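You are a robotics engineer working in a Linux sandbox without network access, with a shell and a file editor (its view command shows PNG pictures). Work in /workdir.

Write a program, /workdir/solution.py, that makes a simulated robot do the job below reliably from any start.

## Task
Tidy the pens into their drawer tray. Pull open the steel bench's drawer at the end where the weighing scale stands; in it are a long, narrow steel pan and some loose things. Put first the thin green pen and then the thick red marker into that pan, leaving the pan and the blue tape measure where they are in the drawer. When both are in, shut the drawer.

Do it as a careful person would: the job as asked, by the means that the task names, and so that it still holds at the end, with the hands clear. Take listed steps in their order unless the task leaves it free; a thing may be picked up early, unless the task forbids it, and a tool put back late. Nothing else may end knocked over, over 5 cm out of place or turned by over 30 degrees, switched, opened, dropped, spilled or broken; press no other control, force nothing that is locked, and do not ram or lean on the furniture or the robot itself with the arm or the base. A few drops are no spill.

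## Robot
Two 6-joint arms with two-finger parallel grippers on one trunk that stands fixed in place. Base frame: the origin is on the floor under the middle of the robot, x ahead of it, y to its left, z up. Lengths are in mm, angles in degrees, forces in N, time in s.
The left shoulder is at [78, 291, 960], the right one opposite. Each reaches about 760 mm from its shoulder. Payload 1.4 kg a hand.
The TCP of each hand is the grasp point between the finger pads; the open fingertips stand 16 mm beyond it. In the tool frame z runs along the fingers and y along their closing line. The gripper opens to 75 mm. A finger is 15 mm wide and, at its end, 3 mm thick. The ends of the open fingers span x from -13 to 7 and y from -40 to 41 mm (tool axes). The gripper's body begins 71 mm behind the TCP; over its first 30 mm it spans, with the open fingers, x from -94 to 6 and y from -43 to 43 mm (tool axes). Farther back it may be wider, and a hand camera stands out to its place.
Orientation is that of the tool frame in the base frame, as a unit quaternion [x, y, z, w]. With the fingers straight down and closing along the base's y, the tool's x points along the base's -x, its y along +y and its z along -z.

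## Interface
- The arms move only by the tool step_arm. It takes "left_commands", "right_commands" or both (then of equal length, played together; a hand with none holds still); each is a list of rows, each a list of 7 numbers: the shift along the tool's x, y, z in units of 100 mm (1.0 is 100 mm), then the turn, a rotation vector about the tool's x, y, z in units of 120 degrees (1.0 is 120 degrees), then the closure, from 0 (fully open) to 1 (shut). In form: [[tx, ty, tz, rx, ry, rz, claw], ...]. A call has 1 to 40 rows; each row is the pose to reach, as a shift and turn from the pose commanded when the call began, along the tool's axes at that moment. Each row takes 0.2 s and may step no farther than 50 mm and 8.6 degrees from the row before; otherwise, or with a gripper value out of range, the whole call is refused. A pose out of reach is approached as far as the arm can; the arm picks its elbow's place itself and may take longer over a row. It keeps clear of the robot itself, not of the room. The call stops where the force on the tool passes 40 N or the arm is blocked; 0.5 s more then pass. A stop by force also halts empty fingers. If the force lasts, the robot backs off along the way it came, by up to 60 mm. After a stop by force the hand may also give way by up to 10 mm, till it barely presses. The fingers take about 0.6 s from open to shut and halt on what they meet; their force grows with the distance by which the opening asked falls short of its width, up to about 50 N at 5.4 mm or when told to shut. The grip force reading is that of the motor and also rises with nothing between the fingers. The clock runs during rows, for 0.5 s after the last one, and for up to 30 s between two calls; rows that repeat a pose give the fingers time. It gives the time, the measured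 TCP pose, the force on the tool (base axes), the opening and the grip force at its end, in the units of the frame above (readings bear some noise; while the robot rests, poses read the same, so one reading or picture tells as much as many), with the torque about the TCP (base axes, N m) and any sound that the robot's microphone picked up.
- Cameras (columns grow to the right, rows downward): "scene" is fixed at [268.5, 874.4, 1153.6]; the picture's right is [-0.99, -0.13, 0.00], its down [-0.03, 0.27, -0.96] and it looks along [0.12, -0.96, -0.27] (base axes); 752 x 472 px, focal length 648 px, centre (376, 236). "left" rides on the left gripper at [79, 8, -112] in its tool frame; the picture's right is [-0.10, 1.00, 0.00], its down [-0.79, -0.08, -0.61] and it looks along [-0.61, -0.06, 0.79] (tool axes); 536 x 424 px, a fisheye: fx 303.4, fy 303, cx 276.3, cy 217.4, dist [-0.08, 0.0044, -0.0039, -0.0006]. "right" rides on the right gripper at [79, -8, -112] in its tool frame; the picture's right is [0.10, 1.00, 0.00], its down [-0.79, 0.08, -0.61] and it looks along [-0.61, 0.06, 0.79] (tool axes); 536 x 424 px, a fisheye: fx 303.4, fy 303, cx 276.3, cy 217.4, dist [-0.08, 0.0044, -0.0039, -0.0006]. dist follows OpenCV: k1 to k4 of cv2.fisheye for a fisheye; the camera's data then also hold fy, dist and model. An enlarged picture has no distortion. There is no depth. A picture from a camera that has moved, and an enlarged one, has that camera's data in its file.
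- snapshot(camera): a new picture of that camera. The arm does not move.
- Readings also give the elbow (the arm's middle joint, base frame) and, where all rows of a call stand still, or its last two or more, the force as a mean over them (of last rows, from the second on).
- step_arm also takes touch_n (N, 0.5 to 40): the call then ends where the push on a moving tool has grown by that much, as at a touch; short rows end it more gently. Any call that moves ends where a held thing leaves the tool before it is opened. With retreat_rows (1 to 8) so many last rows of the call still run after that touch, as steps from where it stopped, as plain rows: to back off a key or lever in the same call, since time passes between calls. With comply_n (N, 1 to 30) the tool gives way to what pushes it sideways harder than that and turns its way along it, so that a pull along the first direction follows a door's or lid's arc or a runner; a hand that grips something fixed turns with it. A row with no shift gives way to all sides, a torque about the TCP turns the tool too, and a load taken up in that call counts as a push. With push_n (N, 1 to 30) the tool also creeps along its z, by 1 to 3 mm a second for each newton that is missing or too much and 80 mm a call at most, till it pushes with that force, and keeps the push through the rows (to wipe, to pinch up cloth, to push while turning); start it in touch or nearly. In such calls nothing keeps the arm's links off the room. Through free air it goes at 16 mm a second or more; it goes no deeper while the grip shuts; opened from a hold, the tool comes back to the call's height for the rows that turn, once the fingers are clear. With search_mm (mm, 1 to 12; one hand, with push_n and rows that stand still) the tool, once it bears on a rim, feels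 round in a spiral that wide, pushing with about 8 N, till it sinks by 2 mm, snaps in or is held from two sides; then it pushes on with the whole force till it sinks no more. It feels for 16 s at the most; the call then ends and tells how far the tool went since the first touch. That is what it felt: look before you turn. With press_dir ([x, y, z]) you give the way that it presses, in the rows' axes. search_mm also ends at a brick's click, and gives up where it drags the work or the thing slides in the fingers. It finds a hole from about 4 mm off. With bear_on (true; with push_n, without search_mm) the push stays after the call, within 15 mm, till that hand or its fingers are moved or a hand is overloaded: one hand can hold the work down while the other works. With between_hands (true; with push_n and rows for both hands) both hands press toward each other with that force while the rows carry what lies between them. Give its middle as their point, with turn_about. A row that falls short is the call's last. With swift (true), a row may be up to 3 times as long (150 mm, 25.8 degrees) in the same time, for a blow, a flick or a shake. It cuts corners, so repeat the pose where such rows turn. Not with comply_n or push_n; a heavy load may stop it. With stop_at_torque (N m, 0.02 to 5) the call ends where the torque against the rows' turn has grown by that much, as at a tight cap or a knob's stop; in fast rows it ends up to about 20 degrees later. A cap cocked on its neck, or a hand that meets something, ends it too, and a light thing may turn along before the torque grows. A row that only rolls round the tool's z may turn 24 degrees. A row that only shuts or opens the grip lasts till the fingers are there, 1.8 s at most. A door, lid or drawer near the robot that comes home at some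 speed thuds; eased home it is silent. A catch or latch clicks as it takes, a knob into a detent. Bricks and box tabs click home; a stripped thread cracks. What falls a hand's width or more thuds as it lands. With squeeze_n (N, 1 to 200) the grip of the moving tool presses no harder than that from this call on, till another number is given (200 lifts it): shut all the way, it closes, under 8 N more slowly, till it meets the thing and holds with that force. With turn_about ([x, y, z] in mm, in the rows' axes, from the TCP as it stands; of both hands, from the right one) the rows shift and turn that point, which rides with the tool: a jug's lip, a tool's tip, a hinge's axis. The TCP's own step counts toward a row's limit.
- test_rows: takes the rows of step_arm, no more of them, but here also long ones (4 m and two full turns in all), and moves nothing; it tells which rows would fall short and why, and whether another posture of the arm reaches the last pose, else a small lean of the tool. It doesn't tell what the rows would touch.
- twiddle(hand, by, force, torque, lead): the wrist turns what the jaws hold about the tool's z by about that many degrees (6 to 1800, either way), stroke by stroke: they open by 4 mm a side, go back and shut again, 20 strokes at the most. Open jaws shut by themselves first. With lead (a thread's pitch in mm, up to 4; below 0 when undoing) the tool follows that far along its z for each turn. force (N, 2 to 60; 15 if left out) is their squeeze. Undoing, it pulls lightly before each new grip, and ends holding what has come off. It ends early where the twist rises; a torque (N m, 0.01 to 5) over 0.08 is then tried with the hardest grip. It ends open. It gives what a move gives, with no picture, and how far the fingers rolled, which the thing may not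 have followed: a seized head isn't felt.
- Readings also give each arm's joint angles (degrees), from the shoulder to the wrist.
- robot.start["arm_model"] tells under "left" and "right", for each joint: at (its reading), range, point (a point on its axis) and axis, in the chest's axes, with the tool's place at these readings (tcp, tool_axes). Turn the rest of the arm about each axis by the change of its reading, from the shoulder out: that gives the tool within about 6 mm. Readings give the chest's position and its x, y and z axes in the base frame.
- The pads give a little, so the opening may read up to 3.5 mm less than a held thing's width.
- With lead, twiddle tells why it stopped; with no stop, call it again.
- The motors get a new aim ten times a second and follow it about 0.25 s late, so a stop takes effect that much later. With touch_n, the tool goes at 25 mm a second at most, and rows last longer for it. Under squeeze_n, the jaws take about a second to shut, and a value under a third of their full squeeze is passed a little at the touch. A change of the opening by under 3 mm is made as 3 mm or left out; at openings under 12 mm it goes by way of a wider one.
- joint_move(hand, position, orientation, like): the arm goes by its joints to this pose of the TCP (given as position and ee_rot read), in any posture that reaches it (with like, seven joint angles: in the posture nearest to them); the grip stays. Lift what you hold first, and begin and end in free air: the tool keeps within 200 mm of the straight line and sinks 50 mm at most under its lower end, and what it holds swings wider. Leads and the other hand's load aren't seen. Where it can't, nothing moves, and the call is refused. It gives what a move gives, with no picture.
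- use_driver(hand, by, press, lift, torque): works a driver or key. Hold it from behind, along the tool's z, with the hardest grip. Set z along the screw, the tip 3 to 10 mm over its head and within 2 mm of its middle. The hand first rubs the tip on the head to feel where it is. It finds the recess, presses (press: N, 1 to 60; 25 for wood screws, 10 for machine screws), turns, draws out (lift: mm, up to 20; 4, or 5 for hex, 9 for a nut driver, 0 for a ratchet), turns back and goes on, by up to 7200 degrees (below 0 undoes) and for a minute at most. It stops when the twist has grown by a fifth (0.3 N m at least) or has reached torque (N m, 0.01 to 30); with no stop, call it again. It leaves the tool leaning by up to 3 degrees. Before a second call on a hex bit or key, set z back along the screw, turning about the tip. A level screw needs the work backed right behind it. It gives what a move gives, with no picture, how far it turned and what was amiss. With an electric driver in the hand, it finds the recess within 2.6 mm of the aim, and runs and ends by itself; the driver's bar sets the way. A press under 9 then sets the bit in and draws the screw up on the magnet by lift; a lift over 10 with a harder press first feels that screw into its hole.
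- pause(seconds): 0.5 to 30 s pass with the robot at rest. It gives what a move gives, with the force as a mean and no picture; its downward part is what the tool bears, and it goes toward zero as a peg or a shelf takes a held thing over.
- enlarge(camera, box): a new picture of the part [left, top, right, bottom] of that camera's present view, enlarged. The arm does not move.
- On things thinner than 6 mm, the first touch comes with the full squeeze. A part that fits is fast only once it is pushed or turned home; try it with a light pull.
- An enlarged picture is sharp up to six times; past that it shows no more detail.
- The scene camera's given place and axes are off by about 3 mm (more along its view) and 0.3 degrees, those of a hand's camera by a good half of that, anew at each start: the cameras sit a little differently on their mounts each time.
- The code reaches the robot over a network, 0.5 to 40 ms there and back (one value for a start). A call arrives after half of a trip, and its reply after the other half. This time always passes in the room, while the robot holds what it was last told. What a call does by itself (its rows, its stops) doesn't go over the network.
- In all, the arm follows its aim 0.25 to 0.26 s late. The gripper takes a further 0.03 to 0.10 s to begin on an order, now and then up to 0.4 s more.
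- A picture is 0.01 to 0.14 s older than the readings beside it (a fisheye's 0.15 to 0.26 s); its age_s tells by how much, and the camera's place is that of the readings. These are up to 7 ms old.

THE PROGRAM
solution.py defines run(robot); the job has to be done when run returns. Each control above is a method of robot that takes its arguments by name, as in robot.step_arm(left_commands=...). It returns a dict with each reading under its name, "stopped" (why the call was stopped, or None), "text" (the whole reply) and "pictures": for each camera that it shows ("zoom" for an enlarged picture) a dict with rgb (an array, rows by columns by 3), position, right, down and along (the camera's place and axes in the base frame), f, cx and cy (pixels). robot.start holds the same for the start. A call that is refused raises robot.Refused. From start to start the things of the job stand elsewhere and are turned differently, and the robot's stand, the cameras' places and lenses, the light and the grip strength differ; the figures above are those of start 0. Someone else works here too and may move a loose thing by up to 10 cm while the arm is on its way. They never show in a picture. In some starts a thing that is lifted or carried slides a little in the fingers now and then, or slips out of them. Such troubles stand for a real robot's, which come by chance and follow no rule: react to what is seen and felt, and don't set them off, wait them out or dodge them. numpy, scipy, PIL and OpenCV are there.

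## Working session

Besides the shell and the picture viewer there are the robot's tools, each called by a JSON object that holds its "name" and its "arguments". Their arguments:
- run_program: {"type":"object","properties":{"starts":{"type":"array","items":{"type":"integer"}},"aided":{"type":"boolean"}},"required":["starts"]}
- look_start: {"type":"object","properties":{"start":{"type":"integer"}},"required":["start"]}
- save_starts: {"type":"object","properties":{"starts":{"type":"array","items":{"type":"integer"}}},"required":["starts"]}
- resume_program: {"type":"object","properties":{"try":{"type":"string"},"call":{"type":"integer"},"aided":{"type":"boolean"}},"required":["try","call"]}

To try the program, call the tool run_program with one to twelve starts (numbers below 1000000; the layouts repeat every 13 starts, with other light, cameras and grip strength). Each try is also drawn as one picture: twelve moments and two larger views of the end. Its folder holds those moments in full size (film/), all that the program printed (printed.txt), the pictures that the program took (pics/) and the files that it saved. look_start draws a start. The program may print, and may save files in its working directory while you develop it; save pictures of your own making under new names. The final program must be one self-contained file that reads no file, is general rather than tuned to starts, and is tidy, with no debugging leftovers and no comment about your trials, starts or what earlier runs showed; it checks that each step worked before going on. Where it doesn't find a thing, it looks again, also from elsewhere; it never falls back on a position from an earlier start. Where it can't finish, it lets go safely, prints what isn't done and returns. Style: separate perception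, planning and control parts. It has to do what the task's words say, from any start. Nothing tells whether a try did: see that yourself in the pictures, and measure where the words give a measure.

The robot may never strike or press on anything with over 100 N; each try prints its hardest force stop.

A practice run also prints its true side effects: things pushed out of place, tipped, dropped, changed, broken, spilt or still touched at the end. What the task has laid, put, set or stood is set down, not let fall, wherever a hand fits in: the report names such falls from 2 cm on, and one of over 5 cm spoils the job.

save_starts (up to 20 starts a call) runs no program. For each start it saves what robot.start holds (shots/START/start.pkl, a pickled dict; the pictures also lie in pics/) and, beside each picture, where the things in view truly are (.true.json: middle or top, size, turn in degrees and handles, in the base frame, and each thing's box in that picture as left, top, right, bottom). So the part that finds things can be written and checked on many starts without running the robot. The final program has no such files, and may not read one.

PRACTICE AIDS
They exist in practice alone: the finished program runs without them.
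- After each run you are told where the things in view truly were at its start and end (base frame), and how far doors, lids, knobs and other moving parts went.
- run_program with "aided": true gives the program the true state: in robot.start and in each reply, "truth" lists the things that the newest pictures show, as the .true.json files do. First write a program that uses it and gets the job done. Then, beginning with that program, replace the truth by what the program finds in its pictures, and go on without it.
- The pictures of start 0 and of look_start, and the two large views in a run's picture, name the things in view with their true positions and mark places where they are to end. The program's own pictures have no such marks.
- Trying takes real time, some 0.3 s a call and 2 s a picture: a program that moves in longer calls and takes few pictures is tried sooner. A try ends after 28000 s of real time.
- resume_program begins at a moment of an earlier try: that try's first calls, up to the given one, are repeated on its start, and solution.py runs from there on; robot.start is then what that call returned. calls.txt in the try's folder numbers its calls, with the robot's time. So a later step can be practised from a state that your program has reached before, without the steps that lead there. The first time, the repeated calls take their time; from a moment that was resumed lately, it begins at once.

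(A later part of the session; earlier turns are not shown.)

```bash
cd /workdir && cat dev/t17.py dev/t23.py dev/depth.py dev/chk.py dev/tail.py dev/common.py; ls runs | tail -30
```

```text
exec(open('/workdir/dev/common.py').read())
from multiprocessing import Pool
st=pickle.load(open('/workdir/shots/0/start.pkl','rb'))
arms={s:Kinematics(st,s) for s in SIDES}
LAY={0:((626,0),(164,-100,-90),(213,129,65),(119,113,-65)),1:((626,-50),(212,-61,-72),(274,221,-14),(98,171,-86)),2:((676,-50),(281,-82,-84),(178,166,139),(75,45,-86)),
3:((626,-50),(238,-116,-29),(221,77,157),(132,188,169)),4:((676,-50),(164,-107,-90),(250,194,-160),(111,133,97)),5:((626,-100),(145,-80,-90),(273,127,-20),(116,154,106)),
6:((626,-50),(219,-129,2),(245,133,-52),(94,103,-71)),7:((676,-100),(203,-155,179),(257,161,-10),(104,148,-75)),8:((626,-50),(164,-104,-90),(228,161,70),(116,164,101)),
9:((626,-50),(239,-131,-167),(256,155,83),(98,138,111)),10:((676,-100),(164,-102,-90),(261,104,164),(127,175,-120)),11:((676,-50),(240,-94,-68),(256,172,-133),(166,152,83)),12:((626,-50),(210,-103,117),(261,159,54),(139,139,67))}
def describe(P,v,low):
    ms=[P._margins(v.side,v.tool(r)[None],v.gap,v.kind,v.held() if r>=low else None) for r in (0,30,60,HOVER)]
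    t=v.tool(); 
    return '%s tilt %2.0f gap %.0f room %s spare %s way %s'%(v.side[0],np.degrees(np.arccos(-t.axes[2,2])),v.gap,np.min(ms,axis=0)[:3,0].round(),np.min(ms,axis=0)[3,0].round(),v.way_up[:2])
def job(k):
    H,pan,pen,mk=LAY[k]; loc=Locator(arms,H); loc.drawer_moved(float(sys.argv[1]),0)
    C=Contents(pose_of(np.array(pan,float),0),np.array([400,-95,770.]),{PEN:pose_of(np.array(pen,float),740.3),MARKER:pose_of(np.array(mk,float),744.2)})
    P=Planner(arms,loc,C); out=[]
    for kind in PENS:
        t0=time.time()
        try:
            g=P.grip(kind); l=P.lay(g)
        except Setback as e: out.append('%d %s'%(k,e)); continue
        r=P.route(g.side,g.tool(HOVER),l.tool(HOVER),2*kind.radius,g); *room,spare=P._margins(g.side,r,2*kind.radius,kind,g.held()); room=np.array(room)
        loc_=C.pan.inverse().times(l.pen)
        out.append('%2d %s clip %.0f s %3.0f %s | %s at %s drop %.0f | route room %.0f spare %.0f top %.0f turn %.0f t%.1f'%(k,kind.name[-3:],beside_fingertips(g.hand.inverse().place([kind.clip*AHEAD]))[0],g.hand.at[0],describe(P,g,60),describe(P,l,0),place_of(loc_).round(),l.pen.at[2]-PAN_FLOOR-kind.radius,room.min(),spare.min(),r.at[:,2].max(),np.linalg.norm(r[0].change_to(r[-1])[3:]),time.time()-t0))
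        C.pens[kind]=pose_of(place_of(l.pen),PAN_FLOOR+kind.radius)
    return '\n'.join(out)
if __name__=='__main__':
    rng=np.random.default_rng(0); a=arms['left']
    for s in SIDES:
        rp=Pose(np.array([st[s+'_position']]),Rot.from_quat([st[s+'_ee_rot']]).as_matrix()); q,sp=arms[s].inverse(rp); print(q,st[s+'_joint angles'],sp,rotation_vector(arms[s].orientations(q)@transposed(rp.axes)),rp.place(arms[s].wrist_motors(rp)))
        print('rest',arms[s].inverse(resting_pose(s)[None]))
    print([arms['right'].inverse(p[None]) for p in front_viewpoints()],[p.at for p in front_viewpoints()], len(Planner.RADII))
    with Pool(2) as p:
        for o in p.imap(job,LAY): print(o,flush=True)
# planner on random layouts
src=open('/workdir/dev/t17.py').read(); exec(src[:src.index("if __name__")])
def draw_layout(seed):
    rng=np.random.default_rng(seed)
    while True:
        H=(rng.choice([626,676]),rng.choice([0,-50,-100])); pan=np.array([rng.uniform(140,290),rng.uniform(-160,-55),rng.uniform(-180,180)])
        pen=np.array([rng.uniform(170,290),rng.uniform(60,235),rng.uniform(-180,180)]); mk=np.array([rng.uniform(70,175),rng.uniform(35,200),rng.uniform(-180,180)])
        P=pose_of(pan,0); rim=P.place(grid([-127,127],[-75,75],[0]))
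        if rim[:,0].min()<61 or np.abs(rim[:,1]).max()>244 or outline_distance(P.local([400,-95,0]),PAN_OUTSIDE,20)<42: continue
        pts=[pose_of(p,0).place(np.outer(np.linspace(-1,1,15),k.half_length*AHEAD)) for p,k in ((pen,PEN),(mk,MARKER))]
        if any(q[:,0].min()<64+k.radius or q[:,1].max()>241-k.radius or outline_distance(P.local(q),PAN_OUTSIDE,20).min()<k.radius+3 for q,k in zip(pts,PENS)): continue
        if np.linalg.norm(pts[0][:,None]-pts[1][None],axis=-1).min()<18: continue
        return H,tuple(pan.round()),tuple(pen.round()),tuple(mk.round())
LAY={k:draw_layout(k) for k in range(100,160)}
if __name__=='__main__':
    with Pool(2) as p:
        for k,o in zip(LAY,p.imap(job,LAY)): print(np.hstack(LAY[k]).astype(int).tolist()); print(o,flush=True)
# per grip: roll, lean, how high the hand stood before and after shutting, and whether the pen slipped
import sys,glob,pickle,re,numpy as np
rows=[]
for r in sorted(sum((glob.glob('/workdir/runs/'+a+'*') for a in sys.argv[1:]),[])):
    try: L=pickle.load(open(r+'/log.pkl','rb')); txt=open(r+'/detail.txt').read().split('\n')
    except Exception: continue
    for j,l in enumerate(txt):
        m=re.match(r'\s*(\d+)\s+gap (\w+) 0 -> ([\d.]+)',l)
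        if not(m and int(m[1])>30 and float(m[3])>3 and 'move' in txt[j-1]): continue
        i=int(m[1]); side=m[2]; plan=[p for p in txt[:j] if 'plan' in p][-1]; rad=4.8 if 'green' in plan else 8.7
        z=np.array(re.search(r' z \[(.*?)\]',plan)[1].split(),float); roll=abs(np.degrees(np.arctan2(z[1],-z[2]))); lean=np.degrees(np.arcsin(abs(z[0])/100)); along=float(re.search(r'along (-?\d+)',plan)[1])
        k=j-1
        while 'move' in txt[k-1] and float(re.search(r'to \[(.*?)\]',txt[k-1])[1].split()[2])<765: k-=1
        goal=float(re.search(r'to \[(.*?)\]',txt[k])[1].split()[2])
        if goal>765: continue
        miss=float(re.search(r'miss \[(.*?)\]',txt[k])[1].split()[2])-4; c0=int(txt[k].split()[0])
        Z=lambda c:L[c][1][side+'_position'][2]
        before=miss+Z(i-1)-Z(c0); sink=Z(i-1)-Z(i); gap=float(re.search(r'gap (\d+) marg',plan)[1])
        early=(gap/2-rad)*np.sin(np.radians(roll)); d=(rad-(rad+3)*np.sin(np.radians(roll)))/np.cos(np.radians(roll))
        slip=any('held thing' in t for t in txt[j+1:j+4]); s=int(r.split('start')[1])
        rows.append((d-max(early-sink,0)/np.cos(np.radians(roll)),s,s%13,'pen' if rad<5 else 'mar',side[0],along,roll,lean,gap,before,early,sink,float(m[3]),slip))
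rows.sort()
print(len(rows),'grips',sum(r[-1] for r in rows),'slips')
for n,r in enumerate(rows):
    if n<32 or r[-1]: print('#%3d overlap %4.1f start %3d L%2d %s %s along %3.0f roll %2.0f lean %2.0f gap %2.0f high %4.1f early %3.1f sink %3.1f shut %4.1f %s'%(n,*r[:-1],'SLIP' if r[-1] else ''))
print(np.percentile([r[0] for r in rows],[10,25,50,75]))
# summary of aided runs: setbacks, true end places in the pan's frame, moves of things, perception errors
import sys,glob,pickle,re,os,numpy as np
np.set_printoptions(precision=0,suppress=True,linewidth=200)
for r in sorted(glob.glob('/workdir/runs/'+sys.argv[1]+'*'),key=lambda r:(r.split('_')[0],int(r.split('start')[1]))):
    L=pickle.load(open(r+'/log.pkl','rb')); T={}; hist={}
    for i,(n,o) in enumerate(L):
        tr=o.get('truth') or []
        for t in tr:
            if t['name']=='tool drawer': H=np.array(t['handles'][0])*[1,1,0]
        for t in tr:
            if t['name'] in('pen','marker pen','small steel pan','tape measure') and any(u['name']=='tool drawer' for u in tr):
                p=np.r_[np.array(t['centre'])-H,t['yaw']]; h=hist.setdefault(t['name'],[])
                if (not h or np.abs(h[-1][1]-p)[:3].max()>6) and (p[2]<800): h.append((i,p))
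                T[t['name']]=p
    f=r+'/detail.txt' if os.path.exists(r+'/detail.txt') else r+'/printed.txt'; txt=open(f).read()
    pan=T.get('small steel pan'); out=[]
    for k in('pen','marker pen'):
        if k in T:
            a=np.radians(pan[3]); d=T[k][:2]-pan[:2]; out.append('%s %s z%.0f yaw%.0f'%(k[:3],np.array([d@[np.cos(a),np.sin(a)],d@[-np.sin(a),np.cos(a)]]),T[k][2],(T[k][3]-pan[3]+90)%180-90))
    sh=[float(m) for m in re.findall(r'look \w+ sc \d+ ([\d.]+)',txt)]
    print(os.path.basename(r),'|',' '.join(out),'| min share %.2f'%min(sh),txt.strip().split('\n')[-1][:60])
    for k,h in hist.items():
        if len(h)>(2 if 'pen' in k else 1): print('      moved',k,[(i,p.round().tolist()) for i,p in h])
    for l in txt.split('\n'):
        if l.startswith('Setback') or (l.startswith('   !') and 'reach' in l): print('     ',l[:150])


# ---- development logging (not part of the final program) ----
import pickle as _pickle
np.set_printoptions(precision=1, suppress=True, linewidth=220)
_LOG, _LOOKS, _S = [], [], {}
class _Proxy:
    def __init__(s, r): s.r = r; s.start = r.start; s.Refused = r.Refused; _LOG.append(('start', r.start)); s.note(r.start)
    def note(s, o):
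        for t in o.get('truth') or []: _S[t['name']] = t
    def __getattr__(s, n):
        def f(**kw):
            o = getattr(s.r, n)(**kw); _LOG.append((n + ':' + str(len(_LOG)), o)); s.note(o)
            odd = [k for k in o if 'reach' in k or 'sound' in k]
            if odd or o.get('stopped'): print('   !', len(_LOG) - 1, o.get('stopped'), [(k, o[k]) for k in odd])
            return o
        return f
def _true(name):
    if name not in _S or 'tool drawer' not in _S: return None
    t = _S[name]; return np.r_[(np.array(t['centre']) - _S['tool drawer']['handles'][0])[:2], t['yaw']]
def _wrap(cls, name, after):
    old = getattr(cls, name)
    def new(*a, **k):
        r = old(*a, **k); after(r, *a, **k); return r
    setattr(cls, name, new)
def _looked(r, p, source):
    v, f = r; d = _S.get('tool drawer'); err = p.locator.state[p.locator.FIRST[source]:][:12]
    print('%3d look %s sc %.0f %.2f %.2f op %.1f (true %s) yaw %.1f err %s at %s' % (len(_LOG) - 1, source, f.score, f.share, f.handle_share, p.locator.opening, d and d['now'], p.locator.state[2], err, v.tool.at))
    _LOOKS.append(dict(call=len(_LOG) - 1, source=source, reading=(v.reading.at, v.reading.axes), tool=(v.tool.at, v.tool.axes), opening=v.opening, gap=p.body.gap(source) if source in SIDES else None,
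                       pan=p.contents.pan and place_of(p.contents.pan), pens={}))
def _noted(r, w, view, kinds):
    for k, s in r.items():
        t = _true('pen' if k is PEN else 'marker pen')
        print('      %s %.2f seen %.2f %s true %s%s' % (k.name, s.score, s.share, s.pose and place_of(s.pose), t, ' unsure' if k in w.unsure else ''))
        for l in _LOOKS:
            if np.allclose(l['tool'][0], view.tool.at) and s.pose: l['pens'][k.name] = place_of(s.pose); l['pan'] = place_of(w.contents.pan)
def _moved(r, p, side, path, pace):
    o = p.body.reply
    print('%3d   move %s t %.0f to %s miss %s F %s gap %.1f' % (len(_LOG) - 1, side, o['t'], path.at[-1], path[-1].change_to(p.tool(side)), np.array(o[side + '_wrist_force']), p.body.gap(side)))
def _planned(v, P, *a):
    m = np.min([P._margins(v.side, v.tool(r)[None], v.gap, v.kind, v.held() if r >= 60 else None) for r in (0, 30, 60, HOVER)], axis=0)[:, 0]
    print('    plan %s %s pen %s along %.0f z %s gap %.0f margins %s' % (v.side, v.kind.name, place_of(v.pen), v.hand.at[0], (100 * v.hand.axes[:, 2]).round(), v.gap, m))
_wrap(Pilot, 'look', _looked); _wrap(PenWork, '_note', _noted); _wrap(Pilot, 'follow', _moved)
_wrap(Planner, 'grip', _planned); _wrap(Planner, 'lay', _planned)
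_wrap(Body, 'set_gap', lambda r, b, side, gap, **k: print('%3d   gap %s %.0f -> %.1f force %.0f' % (len(_LOG) - 1, side, gap, b.gap(side), b.reply[side + '_grasp_force'])))
_find_pan, _find_drawer, _run = find_pan, find_drawer, run
def find_pan(views, known=None):
    s = _find_pan(views, known); print('      pan %.0f %.2f %s true %s' % (s.score, s.share, place_of(s.pose), _true('small steel pan'))); return s
def find_drawer(arms, views):
    l = _find_drawer(arms, views); d = _S.get('tool drawer'); print('    drawer', l and l.handle, 'true', d and d['handles'][0]); return l
def run(robot):
    try: _run(_Proxy(robot))
    finally: _pickle.dump(_LOG, open('log.pkl', 'wb')); _pickle.dump(_LOOKS, open('looks.pkl', 'wb'))

_run2, _print, _OUT = run, print, open('detail.txt', 'w')
def print(*a):
    _print(*a, file=_OUT, flush=True)
    if str(a[0]).startswith(('Setback', 'Done', 'Not done')): _print(str(a[0])[:110])
import sys,glob,pickle,time,os
os.environ['OMP_NUM_THREADS']='1'; os.environ['OPENBLAS_NUM_THREADS']='1'
sys.path.insert(0,'/workdir/dev')
from mont import mont
for f in sorted(glob.glob('/workdir/src/*.py')): exec(compile(open(f).read(),f,'exec'))
cv2.setNumThreads(1)
np.set_printoptions(precision=1, suppress=True, linewidth=220)
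def shots(run,pat=''):
    L=pickle.load(open(f'/workdir/runs/{run}/log.pkl','rb')); last=None; T={}
    for n,o in L:
        for t in o.get('truth') or []:
            T[t['name']]=dict(t)
            if t['name']=='tool drawer': now=t['now']
        for t in o.get('truth') or []: T[t['name']]['at_now']=now
    d=T['tool drawer']; H=np.array([d['handles'][0][0]+d['now'],d['handles'][0][1],0])
    for n,o in L:
        if 'left_position' in o: last=o
        if n.startswith('snapshot') and pat in n:
            h=list(o['pictures'])[0]
            if h=='scene': continue
            rp=Pose(np.array(last[h+'_position']),Rot.from_quat(last[h+'_ee_rot']).as_matrix())
            op=[t for t in o['truth'] if t['name']=='tool drawer'][0]['now']
            v=View(h,o['pictures'][h],rp,last[h+'_finger_gap']); v.tool=rp.shifted(-H+op*AHEAD); v.force=np.array(last[h+'_wrist_force'])
            v.name=run+':'+n[9:]; v.side=h; v.read=rp; v.H=H; v.q=np.array(last[h+'_joint angles'])[[0,1,3,4,5,6]]; v.start=L[0][1]
            v.opening=op
            v.truth={k:(np.array(t['centre'])-H+t['at_now']*AHEAD,t['yaw']) for k,t in T.items() if 'yaw' in t}
            yield v
def draw(im,v,P,col,scale,tool=None):
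    uv=(v.project(P,tool)+.5)*scale-.5
    cv2.polylines(im,[(uv*16).astype(np.int32)],False,col,1,cv2.LINE_AA,4)
def overlay(v,tool,opening,scale=1,gamma=.7,pan=None,pens={}):
    im=cv2.resize((255*(v.rgb[:,:,::-1]/255.)**gamma).astype(np.uint8),None,fx=scale,fy=scale,interpolation=cv2.INTER_CUBIC)
    m=furniture_match(v,tool,opening,8,Contents(pan,None,pens)); hits,seen=m.hits(np.zeros(7))
    for e,h,s in zip(m.ends,hits,seen):
        if s: draw(im,v,np.linspace(e[0],e[1],5)[1:-1],(0,255,0) if h>.3 else (0,0,255),scale,tool)
    for k,p in pens.items():
        L,r=k.half_length,k.radius+3
        draw(im,v,p.place([[-L,-r,0],[0,-r,0],[L,-r,0],[L+8,0,0],[L,r,0],[0,r,0],[-L,r,0],[-L,-r,0]]),(255,0,255),scale,tool)
    return im
def yaw_of(p): return np.degrees(np.arctan2(p.axes[1,0],p.axes[0,0]))
RUNS=[os.path.basename(r) for r in sorted(glob.glob('/workdir/runs/00[57]*')) if not r.endswith(('start6','start13'))]
014_start132
014_start133
014_start134
014_start135
014_start136
014_start137
015_start140
015_start141
015_start142
015_start143
015_start144
015_start145
015_start146
015_start147
016_start147
017_start147
018_start147
019_start147
020_start150
020_start151
020_start152
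020_start153
020_start154
020_start155
021_start156
021_start157
021_start159
021_start161
021_start163
021_start167
```

```bash
cd /workdir && python dev/depth.py 01 02 && python dev/t17.py 380
```

```text
145 grips 6 slips
#  0 overlap -0.1 start  28 L 2 pen r along -16 roll 14 lean 11 gap 36 high -1.2 early 3.2 sink 0.2 shut 11.1 SLIP
#  1 overlap  0.3 start 105 L 1 pen l along  28 roll 19 lean 14 gap 29 high -1.9 early 3.1 sink 1.1 shut  8.2 
#  2 overlap  0.6 start  33 L 7 pen r along  -6 roll 19 lean 25 gap 33 high  0.2 early 3.7 sink 2.0 shut  8.6 
#  3 overlap  1.0 start 101 L10 mar r along  -0 roll 23 lean 24 gap 45 high  0.0 early 5.4 sink 2.3 shut 16.1 
#  4 overlap  1.4 start 152 L 9 pen r along  -6 roll 17 lean 14 gap 20 high -1.8 early 1.6 sink 0.4 shut  9.0 
#  5 overlap  1.7 start 106 L 2 pen r along  -4 roll 15 lean 17 gap 32 high  0.6 early 2.9 sink 1.8 shut  8.8 
#  6 overlap  1.7 start 144 L 1 pen l along  29 roll 19 lean 13 gap 29 high -0.7 early 3.1 sink 2.4 shut  8.5 
#  7 overlap  1.8 start 120 L 3 mar r along -18 roll 31 lean 19 gap 42 high  5.5 early 6.4 sink 5.3 shut 15.8 
#  8 overlap  1.9 start 134 L 4 pen l along  32 roll 11 lean 25 gap 32 high -1.8 early 2.1 sink 0.6 shut  8.3 SLIP
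#  9 overlap  1.9 start  27 L 1 pen l along  19 roll 19 lean  9 gap 27 high  1.0 early 2.8 sink 2.4 shut  9.0 
# 10 overlap  2.1 start 132 L 2 pen r along  -4 roll 14 lean 17 gap 33 high -1.0 early 2.9 sink 2.1 shut  8.8 
# 11 overlap  2.1 start 101 L10 pen r along  18 roll  8 lean 18 gap 35 high -2.2 early 1.9 sink 0.3 shut  8.8 
# 12 overlap  2.2 start 152 L 9 pen r along  -7 roll 11 lean 25 gap 35 high -0.8 early 2.5 sink 1.4 shut  9.0 
# 13 overlap  2.2 start  36 L10 pen r along  12 roll  9 lean 18 gap 35 high -0.1 early 2.0 sink 0.6 shut  9.0 
# 14 overlap  2.2 start  38 L12 pen r along -19 roll 11 lean 21 gap 35 high -1.2 early 2.4 sink 1.3 shut  8.8 
# 15 overlap  2.2 start 134 L 4 pen r along  -1 roll 18 lean  9 gap 36 high  4.7 early 4.1 sink 3.9 shut  8.6 
# 16 overlap  2.3 start 118 L 1 pen l along  28 roll 19 lean 13 gap 29 high  1.3 early 3.1 sink 3.0 shut  8.3 
# 17 overlap  2.3 start 157 L 1 pen l along  28 roll 19 lean 14 gap 29 high  1.1 early 3.1 sink 3.0 shut  8.3 
# 18 overlap  2.3 start  37 L11 mar r along -30 roll 17 lean 16 gap 45 high -1.6 early 4.1 sink 1.2 shut 15.6 
# 19 overlap  2.4 start 136 L 6 pen r along  31 roll 16 lean  5 gap 16 high -2.2 early 0.9 sink 0.5 shut  8.4 
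# 20 overlap  2.4 start 111 L 7 pen r along  -4 roll 18 lean 25 gap 36 high  1.0 early 4.1 sink 4.0 shut  8.8 
# 21 overlap  2.4 start 124 L 7 pen r along  -5 roll 19 lean 25 gap 36 high  2.6 early 4.2 sink 4.5 shut  8.6 
# 22 overlap  2.4 start 137 L 7 pen r along  -5 roll 19 lean 25 gap 38 high  2.8 early 4.5 sink 4.7 shut  8.7 
# 23 overlap  2.4 start 163 L 7 pen r along  -6 roll 19 lean 25 gap 36 high  1.3 early 4.2 sink 4.4 shut  8.6 
# 24 overlap  2.4 start 131 L 1 pen l along  28 roll 19 lean 13 gap 29 high  0.8 early 3.1 sink 3.1 shut  8.3 
# 25 overlap  2.5 start 147 L 4 pen l along  28 roll 13 lean 25 gap 32 high -0.8 early 2.6 sink 2.0 shut  9.0 
# 26 overlap  2.5 start 119 L 2 pen r along  -4 roll 14 lean 17 gap 32 high -0.9 early 2.7 sink 2.2 shut  8.8 
# 27 overlap  2.5 start 133 L 3 pen r along  10 roll  7 lean  8 gap 36 high -2.0 early 1.6 sink 0.2 shut  8.6 
# 28 overlap  2.5 start 123 L 6 pen r along  10 roll 17 lean 10 gap 35 high  1.0 early 3.7 sink 3.6 shut  8.8 
# 29 overlap  2.5 start 150 L 7 pen r along  -5 roll 18 lean 25 gap 36 high  1.3 early 4.1 sink 4.1 shut  8.9 
# 30 overlap  2.5 start  32 L 6 pen r along   9 roll 16 lean 10 gap 37 high  0.7 early 3.7 sink 3.5 shut  8.7 
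# 31 overlap  2.6 start 107 L 3 mar r along -15 roll 31 lean 19 gap 45 high  8.0 early 7.1 sink 6.7 shut 15.8 
# 45 overlap  3.2 start 147 L 4 pen l along  33 roll 11 lean 25 gap 32 high -1.7 early 2.1 sink 1.9 shut  9.0 SLIP
# 53 overlap  3.3 start 159 L 3 mar r along -17 roll 30 lean 19 gap 42 high  4.0 early 6.1 sink 6.2 shut 16.1 SLIP
# 63 overlap  3.6 start  30 L 4 pen l along  32 roll  8 lean 24 gap 29 high -2.4 early 1.4 sink 1.2 shut  8.9 SLIP
# 74 overlap  4.2 start  38 L12 pen l along -19 roll  3 lean 21 gap 29 high -3.2 early 0.5 sink 0.3 shut 10.9 SLIP
[2.21701802 2.69064105 3.99579991 5.65869011]
[[27.1  8.3 92.7 78.1 89.9 26.9]] [27.1, 8.2, 0.0, 92.8, 78.1, 89.9, 26.9] [9.9] [[-0. -0.  0.]] [[[ 336.1  158.7 1233.3]
  [ 394.9  128.6 1160.2]]]
rest (array([[-33.6,   0.4, 102. ,  77.6,  90. ,  -3.6]]), array([10.4]))
[[30.7 15.2 85.1 80.6 90.  30.4]] [30.8, 15.2, 0.0, 85.0, 80.6, 90.1, 30.5] [7.4] [[-0.  0. -0.]] [[[ 353.1 -125.5 1230.3]
  [ 408.   -92.9 1155.3]]]
rest (array([[-33.7,   0.5, 101.9,  77.7,  90. ,  -3.7]]), array([10.3]))
[(array([[ 35.7,  20.2, 101.1,  24.5, 112.1,  28.9]]), array([63.5])), (array([[ 18.5,   6.8, 131.8,  -7. , 104.1,  12.2]]), array([43.2])), (array([[ 47.7,  35.9,  83.4,  26.9, 121.6,  37.9]]), array([46.1]))] [array([452.5, -70. , 915. ]), array([ 456.6, -200. ,  888.5]), array([455.1,  40. , 896.7])] 82
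 0 pen clip 13 s  -1 l tilt 14 gap 35 room [66. 26. 29.] spare 25.0 way [0. 0.] | l tilt 19 gap 21 room [24. 29. 32.] spare 21.0 way [-0.1  0.2] at [-2. 19. -0.] drop 3 | route room 32 spare 21 top 853 turn 156 t6.9
 0 ker clip 13 s -10 l tilt 13 gap 40 room [30. 13. 25.] spare 28.0 way [0.2 0.2] | l tilt  9 gap 28 room [15. 16. 22.] spare 14.0 way [-0.   0.2] at [-15. -16.  -3.] drop 5 | route room 35 spare 14 top 856 turn 31 t5.4
 1 pen clip 42 s  28 l tilt 23 gap 29 room [12.  9. 17.] spare 20.0 way [-0.3 -0.3] | l tilt 29 gap 21 room [24. 20. 19.] spare 13.0 way [-0.2  0.1] at [-16.  24.  -8.] drop 5 | route room 27 spare 15 top 859 turn 66 t7.1
 1 ker clip 7 s  11 r tilt 25 gap 37 room [16.  9. 25.] spare 18.0 way [ 0.2 -0.4] | r tilt 22 gap 28 room [17. 20. 26.] spare 21.0 way [0. 0.] at [ -6. -15.  -7.] drop 2 | route room 36 spare 18 top 873 turn 9 t5.4
 2 pen clip 12 s  -3 r tilt 24 gap 32 room [53. 18. 48.] spare 11.0 way [ 0.  -0.3] | r tilt 22 gap 21 room [22. 26. 31.] spare 23.0 way [-0.2 -0.3] at [ -4.  20. 180.] drop 1 | route room 33 spare 13 top 854 turn 43 t5.4
 2 ker clip 5 s  13 r tilt 34 gap 23 room [-0.  6. 15.] spare 9.0 way [ 0.2 -0.2] | r tilt 22 gap 28 room [13. 15. 21.] spare 16.0 way [-0.1 -0.4] at [-11. -10.   2.] drop 5 | route room 23 spare 9 top 861 turn 32 t5.4
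 3 pen clip 14 s  10 r tilt 11 gap 36 room [49. 30. 67.] spare 20.0 way [-0.2 -0.1] | r tilt 14 gap 21 room [25. 30. 34.] spare 45.0 way [-0.2 -0.1] at [   0.   17. -180.] drop 1 | route room 34 spare 20 top 853 turn 7 t5.3
 3 ker clip 27 s -18 r tilt 32 gap 46 room [35. 12. 13.] spare 9.0 way [ 0.2 -0.6] | r tilt 14 gap 28 room [13. 17. 17.] spare 16.0 way [ 0. -0.] at [ -20.   -8. -177.] drop 7 | route room 21 spare 10 top 865 turn 25 t5.0
 4 pen clip 36 s  32 l tilt 27 gap 33 room [37. 18. 29.] spare 26.0 way [-0.1 -0.1] | l tilt 30 gap 21 room [23. 24. 25.] spare 20.0 way [-0.1  0.1] at [-10.  20. 179.] drop 2 | route room 34 spare 18 top 872 turn 111 t4.9
 4 ker clip 29 s -25 r tilt 25 gap 36 room [30. 15. 25.] spare 15.0 way [ 0.1 -0.2] | r tilt 23 gap 28 room [17. 17. 17.] spare 12.0 way [0. 0.] at [ 16. -14.   8.] drop 3 | route room 41 spare 9 top 898 turn 179 t5.1
 5 pen clip 15 s  -1 r tilt 21 gap 37 room [56. 36. 76.] spare 15.0 way [-0.4 -0.1] | r tilt 19 gap 21 room [24. 25. 33.] spare 34.0 way [0. 0.] at [ -1. -18. 180.] drop 2 | route room 42 spare 22 top 872 turn 110 t5.4
 5 ker clip 21 s -16 r tilt 23 gap 38 room [34. 16. 26.] spare 14.0 way [ 0.1 -0.1] | r tilt 21 gap 28 room [18. 24. 22.] spare 50.0 way [-0.1 -0.2] at [-14.  21. 176.] drop 2 | route room 29 spare 14 top 856 turn 31 t5.3
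 6 pen clip 16 s   3 r tilt 15 gap 36 room [96. 40. 58.] spare 12.0 way [-0.3 -0.1] | r tilt 13 gap 21 room [24. 29. 31.] spare 37.0 way [-0.1 -0.2] at [-4. 18. -1.] drop 1 | route room 34 spare 17 top 853 turn 53 t4.9
 6 ker clip 8 s  10 r tilt 31 gap 30 room [16.  9. 16.] spare 9.0 way [ 0.2 -0.2] | r tilt 22 gap 28 room [19. 20. 20.] spare 51.0 way [-0.1  0. ] at [ 17. -21. 173.] drop 4 | route room 24 spare 9 top 875 turn 115 t5.0
 7 pen clip 16 s  -1 r tilt 30 gap 36 room [62. 38. 71.] spare 10.0 way [-0.2 -0.1] | r tilt 28 gap 21 room [24. 19. 18.] spare 42.0 way [-0.  0.] at [-18.  20. 169.] drop 4 | route room 37 spare 13 top 856 turn 35 t5.4
 7 ker clip 7 s  -6 r tilt 16 gap 36 room [18. 15. 21.] spare 6.0 way [ 0.1 -0. ] | r tilt 15 gap 28 room [16. 22. 20.] spare 14.0 way [0. 0.] at [ 12. -23. 175.] drop 4 | route room 23 spare 6 top 856 turn 75 t5.4
 8 pen clip 7 s  -9 l tilt 22 gap 31 room [61. 11. 29.] spare 15.0 way [-0.1 -0.3] | l tilt 25 gap 21 room [24. 20. 30.] spare 19.0 way [-0.1  0.2] at [-5. 18. -1.] drop 4 | route room 29 spare 13 top 855 turn 162 t5.5
 8 ker clip 23 s -18 r tilt 21 gap 36 room [33. 14. 27.] spare 13.0 way [ 0.2 -0.3] | r tilt 21 gap 28 room [18. 20. 19.] spare 13.0 way [0. 0.] at [ 16. -18.   8.] drop 2 | route room 21 spare 10 top 872 turn 178 t5.2
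 9 pen clip 9 s  -8 r tilt 28 gap 35 room [69. 23. 42.] spare 13.0 way [-0.3 -0.4] | r tilt 22 gap 21 room [24. 20. 33.] spare 55.0 way [-0. -0.] at [ -0.  18. 180.] drop 4 | route room 34 spare 28 top 857 turn 71 t5.4
 9 ker clip 43 s -39 r tilt 28 gap 36 room [26. 11. 19.] spare 11.0 way [ 0.2 -0.2] | r tilt 26 gap 28 room [17. 21. 19.] spare 55.0 way [-0.1 -0.1] at [ -17.  -22. -174.] drop 4 | route room 28 spare 11 top 860 turn 92 t5.3
10 pen clip 25 s  21 r tilt 23 gap 36 room [48. 29. 69.] spare 14.0 way [-0.2 -0. ] | r tilt 19 gap 21 room [27. 24. 27.] spare 17.0 way [0. 0.] at [   6.   17. -174.] drop 2 | route room 47 spare 17 top 872 turn 68 t5.4
10 ker clip 21 s  -4 r tilt 32 gap 47 room [36. 11. 34.] spare 15.0 way [ 0.1 -0.6] | r tilt 23 gap 28 room [16. 19. 24.] spare 18.0 way [0. 0.] at [  12.  -16. -174.] drop 2 | route room 23 spare 17 top 874 turn 145 t5.5
11 pen clip 41 s  38 l tilt 25 gap 33 room [37. 22. 35.] spare 20.0 way [-0.3 -0.3] | l tilt 35 gap 21 room [18. 22. 24.] spare 14.0 way [-0.2  0.1] at [-12.  21. 174.] drop 6 | route room 35 spare 11 top 855 turn 122 t5.3
11 ker clip 24 s -20 r tilt 21 gap 44 room [48. 25. 34.] spare 19.0 way [-0.3 -0.2] | r tilt 15 gap 28 room [15. 18. 24.] spare 16.0 way [0. 0.] at [ -4. -14.  -5.] drop 1 | route room 31 spare 15 top 855 turn 157 t5.2
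12 pen clip 7 s  -9 l tilt 22 gap 30 room [60. 13. 38.] spare 18.0 way [-0.1 -0.2] | l tilt 29 gap 21 room [23. 18. 18.] spare 15.0 way [-0.2  0.1] at [ 18. -18. 171.] drop 4 | route room 35 spare 14 top 855 turn 127 t5.4
12 ker clip 16 s -11 r tilt 18 gap 44 room [48. 24. 46.] spare 20.0 way [ 0.1 -0.3] | r tilt 16 gap 28 room [17. 22. 23.] spare 19.0 way [0. 0.] at [  7.  19. 175.] drop 0 | route room 35 spare 18 top 871 turn 136 t5.2
```

```bash
cd /workdir && sed -n 1,200p runs/021_start159/detail.txt | cut -c1-200 | tail -130
```

```text
 52 look right sc 71 0.76 0.24 op 380.5 (true 380.0) yaw 0.0 err [-1.  -1.5  0.5 -0.9 -0.2  0.1 -0.8 -0.1 -0.8 -0.3 -0.2 -0.1] at [165.2 -32.1 918.5]
 53   move right t 107 to [166.5 -35.9 838.7] miss [ 1.2  0.4 10.8  0.4 -0.7  0.2] F [-1.   0.7  1.6] gap 8.8
 54   move right t 108 to [166.5 -35.9 838.7] miss [-1.2 -0.3 -0.1  0.  -0.2 -0. ] F [-1.  -0.1  1.2] gap 8.8
 55   move right t 110 to [166.5 -35.9 818.7] miss [ 0.4 -0.3 -0.5 -0.1  0.2  0. ] F [-0.4  0.2  1.2] gap 8.8
 56   gap right 18 -> 17.8 force 0
 57   move right t 115 to [166.5 -35.9 913.7] miss [ -2.6  -2.6 -13.7  -0.5   1.5  -0. ] F [-1.2 -0.7 -2.8] gap 17.8
Setback: left on the rim on purpose
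 58   gap right 36 -> 35.9 force 0
 59   gap right 75 -> 74.8 force 0
 60   move right t 119 to [ 151. -130.  968.] miss [-1.8  1.3 -0.2  0.3 -0.1  0.4] F [ 1.7  1.4 -0.1] gap 74.8
 61 look right sc 91 0.84 0.36 op 380.1 (true 380.0) yaw 0.0 err [-0.9 -1.4  0.5 -0.9 -0.2  0.1  0.7  1.5  0.1  0.2 -0.3  0.1] at [ 150.7 -126.8  968.8]
      pan 20 0.56 [ 238.1 -116.9  151.3] true [ 238. -116.  -29.]
      green pen 0.98 seen 1.00 [ 171.4  -31.  -151.4] true [ 169.  -31. -152.]
      red marker 0.92 seen 1.00 [129.5 185.6 168.9] true [132. 188. 169.]
    plan right green pen pen [ 171.4  -31.  -151.4] along 34 z [-19. -18. -97.] gap 40 margins [ 8.8 33.  44.2 32.2]
 62   gap right 40 -> 39.4 force 0
 63   move right t 130 to [135.8 -69.7 911.7] miss [ 4.3 -1.5  1.9 -0.6 -0.  -0.7] F [3.6 1.8 0.9] gap 39.4
 64 look right sc 76 0.74 0.45 op 380.2 (true 380.0) yaw -0.0 err [-0.8 -1.4  0.7 -0.9 -0.2  0.2  0.5 -1.6  0.5 -0.4  0.1 -0.3] at [140.1 -74.6 914.1]
      green pen 0.98 seen 1.00 [ 172.3  -29.8 -151.9] true [ 169.  -31. -152.]
 65   move right t 132 to [141.5 -53.9 844.7] miss [ 3.9  1.9  9.4  0.7 -1.2  0.2] F [-0.6 -1.2  3.2] gap 39.4
 66 look right sc 57 0.71 0.42 op 379.8 (true 380.0) yaw -0.0 err [-0.8 -1.6  0.6 -0.9 -0.2  0.2  0.6 -3.5 -0.1 -0.3 -0.  -0.2] at [145.3 -54.3 853.4]
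      green pen 0.97 seen 1.00 [ 173.9  -29.3 -152. ] true [ 169.  -31. -152.]
 67   move right t 135 to [143.7 -51.7 836.7] miss [-2.4 -1.  -1.6  0.1  0.3  0.3] F [-0.8 -1.4  1.1] gap 39.4
 68   move right t 136 to [143.7 -51.7 836.7] miss [-2.1  0.4 -2.5  0.3  0.4 -0.3] F [-1.6 -1.4  1.8] gap 39.4
 69   move right t 138 to [145.2 -47.4 812.7] miss [ 2.4  1.9  2.9 -0.  -0.5  0.3] F [-0.3 -0.4  2.5] gap 39.4
 70   move right t 139 to [145.2 -47.4 814.7] miss [-0.2  0.7 -1.7 -0.   0.2 -0.1] F [2.8 0.5 0.5] gap 39.4
 71   gap right 0 -> 9.0 force 28
 72   move right t 144 to [138.2 -67.7 911.7] miss [ -5.8  -0.1 -12.6  -1.4   1.3   0.1] F [-0.7  0.  -2.6] gap 9.0
    plan right green pen pen [ 246.9 -101.3  152. ] along 34 z [-19. -18. -97.] gap 21 margins [24.8 29.4 42.7 47.4]
 73   move right t 148 to [210.6 -89.6 852.8] miss [ 2.8  0.8 12.2  0.6 -1.4  0.3] F [-0.6 -0.3  0.7] gap 9.0
 74 look right sc 35 0.80 0.00 op 380.1 (true 380.0) yaw -0.0 err [-1.  -1.5  0.5 -0.9 -0.2  0.1  0.4  1.5 -0.1  0.1 -0.6  0.6] at [213.4 -83.5 864.9]
      pan 27 0.85 [ 238.7 -117.3  151.3] true [ 237. -117.  -29.]
      red marker 0.00 seen 0.00 [129.5 185.7 168.9] true [132. 188. 169.]
 75   move right t 152 to [214.9 -88.8 785.8] miss [ 1.3  0.5  0.6  0.1 -0.   0.1] F [0.1 0.  1.9] gap 9.0
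 76   move right t 154 to [216.5 -88.3 755.8] miss [ 0.8 -0.3  3.6  0.  -0.5 -0.1] F [-1.1 -0.1  3.2] gap 9.0
 77   move right t 155 to [216.5 -88.3 756.8] miss [ 1.1  0.3  1.  -0.  -0.1 -0. ] F [-0.8  0.3  3.3] gap 9.0
 78   gap right 21 -> 21.1 force 0
 79   move right t 159 to [211.2 -90.  852.8] miss [ -4.   -2.4 -17.4  -0.8   2.1  -0.2] F [-0.5  0.2 -1.7] gap 21.1
 80 look right sc 44 0.80 0.00 op 380.4 (true 380.0) yaw -0.0 err [-1.1 -1.6  0.4 -1.  -0.2  0.1  0.9  0.7 -0.4  0.1 -0.7  0.5] at [208.1 -93.4 835. ]
      green pen 0.97 seen 0.99 [ 244.5 -102.6  153.2] true [ 240. -101.  152.]
      red marker 0.00 seen 0.00 [129.5 185.7 168.9] true [132. 188. 169.]
    plan right red marker pen [129.5 185.6 168.9] along -17 z [ 32. -47. -82.] gap 42 margins [39.7 12.8 13.6  7.5]
 81   gap right 42 -> 42.0 force 0
 82   move right t 167 to [170.7 114.4 851.7] miss [ 4.7  0.4 15.1  0.2 -1.5 -0.7] F [-7.8 -4.5  0.3] gap 42.0
 83 look right sc 36 0.90 0.00 op 381.2 (true 380.0) yaw -0.0 err [-1.2 -1.7  0.1 -1.  -0.2  0.1  0.2 -1.8 -2.7 -0.1  0.  -0.1] at [175.4 112.1 864.2]
      red marker 0.96 seen 1.00 [129.  185.9 168.5] true [132. 188. 169.]
 84   move right t 171 to [152.1 157.4 784.7] miss [-3.4 -0.9 -0.3  0.3  0.3  0.3] F [-5.1 -3.9  0.9] gap 42.0
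 85 look right sc 26 0.85 0.00 op 382.2 (true 380.0) yaw -0.1 err [-1.5 -1.7 -0.2 -1.  -0.3  0.1 -0.1 -1.1 -4.8 -0.4  0.  -0.1] at [148.9 157.3 781.8]
      red marker 0.97 seen 1.00 [129.4 187.6 168.9] true [132. 188. 169.]
 86   move right t 172 to [150.4 164.4 776.7] miss [ 2.5  0.4 -2.4  0.2  0.1 -0. ] F [-5.8 -4.3  1.1] gap 42.0
 87   move right t 174 to [150.4 164.4 776.7] miss [-1.4 -0.3 -6.6 -0.2  0.5  0.1] F [ 3.1  1.9 -0.1] gap 42.0
 88   move right t 175 to [145.  177.2 752.7] miss [-0.1  0.6  8.6  0.6 -0.5  0.2] F [-4.5 -4.   1.2] gap 42.0
 89   move right t 177 to [145.  177.2 754.7] miss [ 0.7  1.3  5.9  0.1 -0.  -0. ] F [-7.1 -4.9  2.7] gap 42.0
 90   move right t 178 to [145.  177.2 754.7] miss [0.7 1.7 6.  0.5 0.1 0.1] F [4.3 1.4 3.8] gap 42.0
 91   gap right 0 -> 16.1 force 22
   ! 92 stopped in row 12 (right hand): the held thing left the tool; the commanded pose is now the measured one []
Setback: the right arm stopped (stopped in row 12 (right hand): the held thing left the tool; the commanded pose is now the measured one)
 93   gap right 42 -> 42.5 force 0
 94   move right t 187 to [170.6 116.4 851.7] miss [-2.  -0.7 -8.5 -1.1  0.9 -0.1] F [ 1.7  1.7 -2.6] gap 42.5
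 95   gap right 75 -> 75.0 force 0
 96   move right t 191 to [ 151. -130.  968.] miss [-0.   1.3  1.1  0.9 -0.1 -0.3] F [ 0.4  0.8 -1.1] gap 75.0
 97 look right sc 86 0.82 0.27 op 381.3 (true 380.0) yaw -0.0 err [-1.2 -1.5  0.1 -0.9 -0.3  0.2  0.4  2.8  2.   0.1 -0.  -0.1] at [ 150.9 -124.4  976.3]
      pan 20 0.57 [ 237.3 -116.9  151. ] true [ 237. -117.  -29.]
      green pen 0.97 seen 1.00 [ 241.  -102.6  152.6] true [ 240. -101.  152.]
      red marker 0.59 seen 0.61 [154.4  10.5 167.1] true [154.  11. 167.] unsure
 98   gap right 0 -> 0.0 force 0
 99   move right t 199 to [ 162.7 -149.7  968. ] miss [-1.2 -2.4  1.2  0.1 -0.7 -0.4] F [-5.1 -1.3 -1. ] gap 0.0
100 look right sc 92 0.78 0.32 op 382.4 (true 380.0) yaw -0.1 err [-1.2 -1.5  0.4 -0.9 -0.3  0.2  1.1  0.6  3.  -0.   0.2 -0.4] at [ 163.2 -154.3  970.5]
      pan 41 0.64 [ 236.9 -116.7  151. ] true [ 237. -117.  -29.]
      green pen 0.98 seen 1.00 [ 240.6 -102.5  152.3] true [ 240. -101.  152.]
      red marker 0.59 seen 0.61 [153.2  10.8 167.1] true [154.  11. 167.] unsure
101   move right t 204 to [   3.6 -382.5  992.7] miss [ 4.9 -2.4 -0.5 -0.3  0.5  0.6] F [ 2.2 -1.1  0.8] gap 0.0
102   gap left 75 -> 75.0 force 0
103   move left t 209 to [151. 130. 948.] miss [ 0.4  0.9  3.  -0.2 -0.5  0.2] F [-5.9  3.9 -1.5] gap 75.0
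104 look left sc 66 0.83 0.00 op 381.2 (true 380.0) yaw -0.1 err [-0.7 -3.6 -0.7 -1.   1.5 -0.5 -0.1 -0.6 -0.1  0.2 -0.2  0. ] at [155.2 126.  949. ]
      pan 60 0.71 [ 236.8 -116.7  151. ] true [ 237. -117.  -29.]
      green pen 0.90 seen 1.00 [ 240.7 -101.9  151.9] true [ 240. -101.  152.]
      red marker 0.86 seen 1.00 [155.3  11.6 167.5] true [154.  11. 167.]
    plan right red marker pen [155.3  11.6 167.5] along -25 z [-14.  12. -98.] gap 47 margins [-1.4  0.3 -1.1 19.5]
105   move left t 219 to [ -0.7 480.4 988.5] miss [-1.  -4.5 -0.7  0.4  0.3  0.1] F [-2.3 -2.1 -2. ] gap 75.0
106   gap right 47 -> 47.3 force 0
107   move right t 225 to [168.9  21.3 848.6] miss [ 1.9  1.5  6.1  0.7 -0.3  0.1] F [-5.7 -3.9 -0.4] gap 47.3
108 look right sc 49 0.84 0.00 op 381.5 (true 380.0) yaw -0.1 err [-1.   0.4  0.1 -0.9 -0.3  0.2 -0.5  0.1 -1.9  0.1  0.1 -0.3] at [168.7  22.3 849.8]
      red marker 0.78 seen 0.84 [155.2  12.  167.7] true [154.  11. 167.]
109   move right t 227 to [176.5  11.9 781.6] miss [-5.   7.4 30.5  0.6 -0.4  0.2] F [-2.1  1.8 11.1] gap 47.3
Setback: something is in the way of the right hand
110   gap right 47 -> 47.3 force 0
111   move right t 230 to [168.8  21.7 848.6] miss [  2.   -4.8 -30.6  -0.4   0.4   0.2] F [-5.9 -3.4 -0.5] gap 47.3
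112   gap right 75 -> 75.0 force 0
113   move right t 234 to [ 151. -130.  968.] miss [-2.1 -2.2 -7.3 -1.5  0.6 -0.6] F [ 2.7  1.1 -0.7] gap 75.0
114 look right sc 95 0.86 0.09 op 380.5 (true 380.0) yaw -0.1 err [-1.   0.6  0.2 -0.9 -0.2  0.2  0.7  2.   1.   0.2 -0.1 -0. ] at [ 149.4 -130.1  963.7]
      pan 19 0.61 [ 236.7 -116.7  151.3] true [ 237. -117.  -29.]
      green pen 0.98 seen 1.00 [ 240.4 -102.7  152.6] true [ 240. -101.  152.]
      red marker 0.59 seen 0.61 [153.9  11.  167.9] true [154.  11. 167.]
    plan right red marker pen [153.9  11.  167.9] along -26 z [-13.  10. -99.] gap 47 margins [-1.2  0.6 -1.7 18.7]
115   gap right 47 -> 47.3 force 0
116   move right t 245 to [169.5  18.7 848.4] miss [ 2.5 -2.2  8.7  0.5 -0.4  0. ] F [-4.  -4.  -0.5] gap 47.3
117 look right sc 48 0.82 0.00 op 380.4 (true 380.0) yaw -0.1 err [-1.   0.5  0.1 -0.9 -0.2  0.2 -0.3 -0.3 -1.5  0.1  0.2 -0.2] at [170.9  14.2 854.5]
      red marker 0.75 seen 0.80 [154.3  11.6 168.6] true [154.  11. 167.]
118   move right t 247 to [176.9  11.1 781.4] miss [ 0.2  6.  31.6  0.8 -0.9 -0.4] F [ 3.   4.3 14.1] gap 47.3
Setback: something is in the way of the right hand
119   gap right 47 -> 47.3 force 0
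120   move right t 250 to [170.   19.7 848.4] miss [  2.8  -4.  -30.8  -0.7   0.5   0.3] F [-5.5 -4.6  0.6] gap 47.3
121   gap right 75 -> 75.0 force 0
122   move right t 255 to [ 151. -130.  968.] miss [-1.1 -0.4 -9.2 -1.1  0.9 -0.1] F [ 0.8  0.8 -1.6] gap 75.0
123 look right sc 93 0.87 0.14 op 379.8 (true 380.0) yaw -0.1 err [-1.   0.6  0.2 -0.9 -0.2  0.2  0.8  1.8  1.   0.1 -0.2 -0.1] at [ 150.8 -128.2  961.3]
      pan 19 0.62 [ 236.8 -117.4  150.7] true [ 237. -117.  -29.]
      green pen 0.98 seen 1.00 [ 240.4 -102.6  152.4] true [ 240. -101.  152.]
      red marker 0.59 seen 0.61 [154.2  11.8 168.6] true [154.  11. 167.]
    plan right red marker pen [154.2  11.8 168.6] along -26 z [-10.  -3. -99.] gap 47 margins [-3.2  1.1 -2.5 29.7]
124   gap right 47 -> 47.7 force 0
125   move right t 265 to [171.    5.3 847.5] miss [ 1.1  3.1  5.4  0.6 -0.4 -0.1] F [-1.  -1.4  0.2] gap 47.7
126 look right sc 50 0.82 0.00 op 380.2 (true 380.0) yaw -0.1 err [-0.9  0.5  0.1 -0.9 -0.2  0.2  0.1 -1.2 -0.8  0.1  0.2 -0.3] at [171.6   5.2 851.1]
      red marker 0.60 seen 0.61 [155.   11.8 168.4] true [154.  11. 167.]
127   move right t 268 to [178.1   6.  780.5] miss [-1.3  2.4 35.7  0.5 -0.4  0.1] F [-4.6 -4.6 14.5] gap 47.7
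Setback: something is in the way of the right hand
128   gap right 47 -> 47.7 force 0
129   move right t 271 to [171.8   5.3 847.5] miss [  5.1   2.6 -29.6   0.5  -0.5   0.1] F [1.8 1.2 4.3] gap 47.5
130   gap right 75 -> 74.6 force 0
131   move right t 274 to [ 151. -130.  973.] miss [  0.2  -2.3 -12.3  -2.4   1.8  -0.3] F [ 1.5  1.2 -1.1] gap 74.6
132 look right sc 72 0.71 0.10 op 380.9 (true 380.0) yaw -0.1 err [-0.9  0.5  0.2 -0.9 -0.2  0.3  1.1  1.1  1.6  0.2 -0.2 -0.1] at [ 152.9 -130.   963.2]
      pan 22 0.74 [ 238.4 -123.3  153.2] true [ 238. -123.  -27.]
      green pen 0.97 seen 1.00 [ 242.2 -108.8  154.3] true [ 241. -106.  154.]
      red marker 0.59 seen 0.61 [154.4  11.2 168.4] true [154.  11. 167.]
Setback: there is no room to take the red marker
Setback: there is no room to take the red marker
Setback: there is no room to take the red marker
Setback: there is no room to take the red marker
133   move right t 296 to [   3.2 -381.8  991.1] miss [-2.4 -1.9  2.9  0.2 -0.4 -0. ] F [0.4 0.5 0. ] gap 74.6
Not done: put the red marker in the pan; shut the drawer
```

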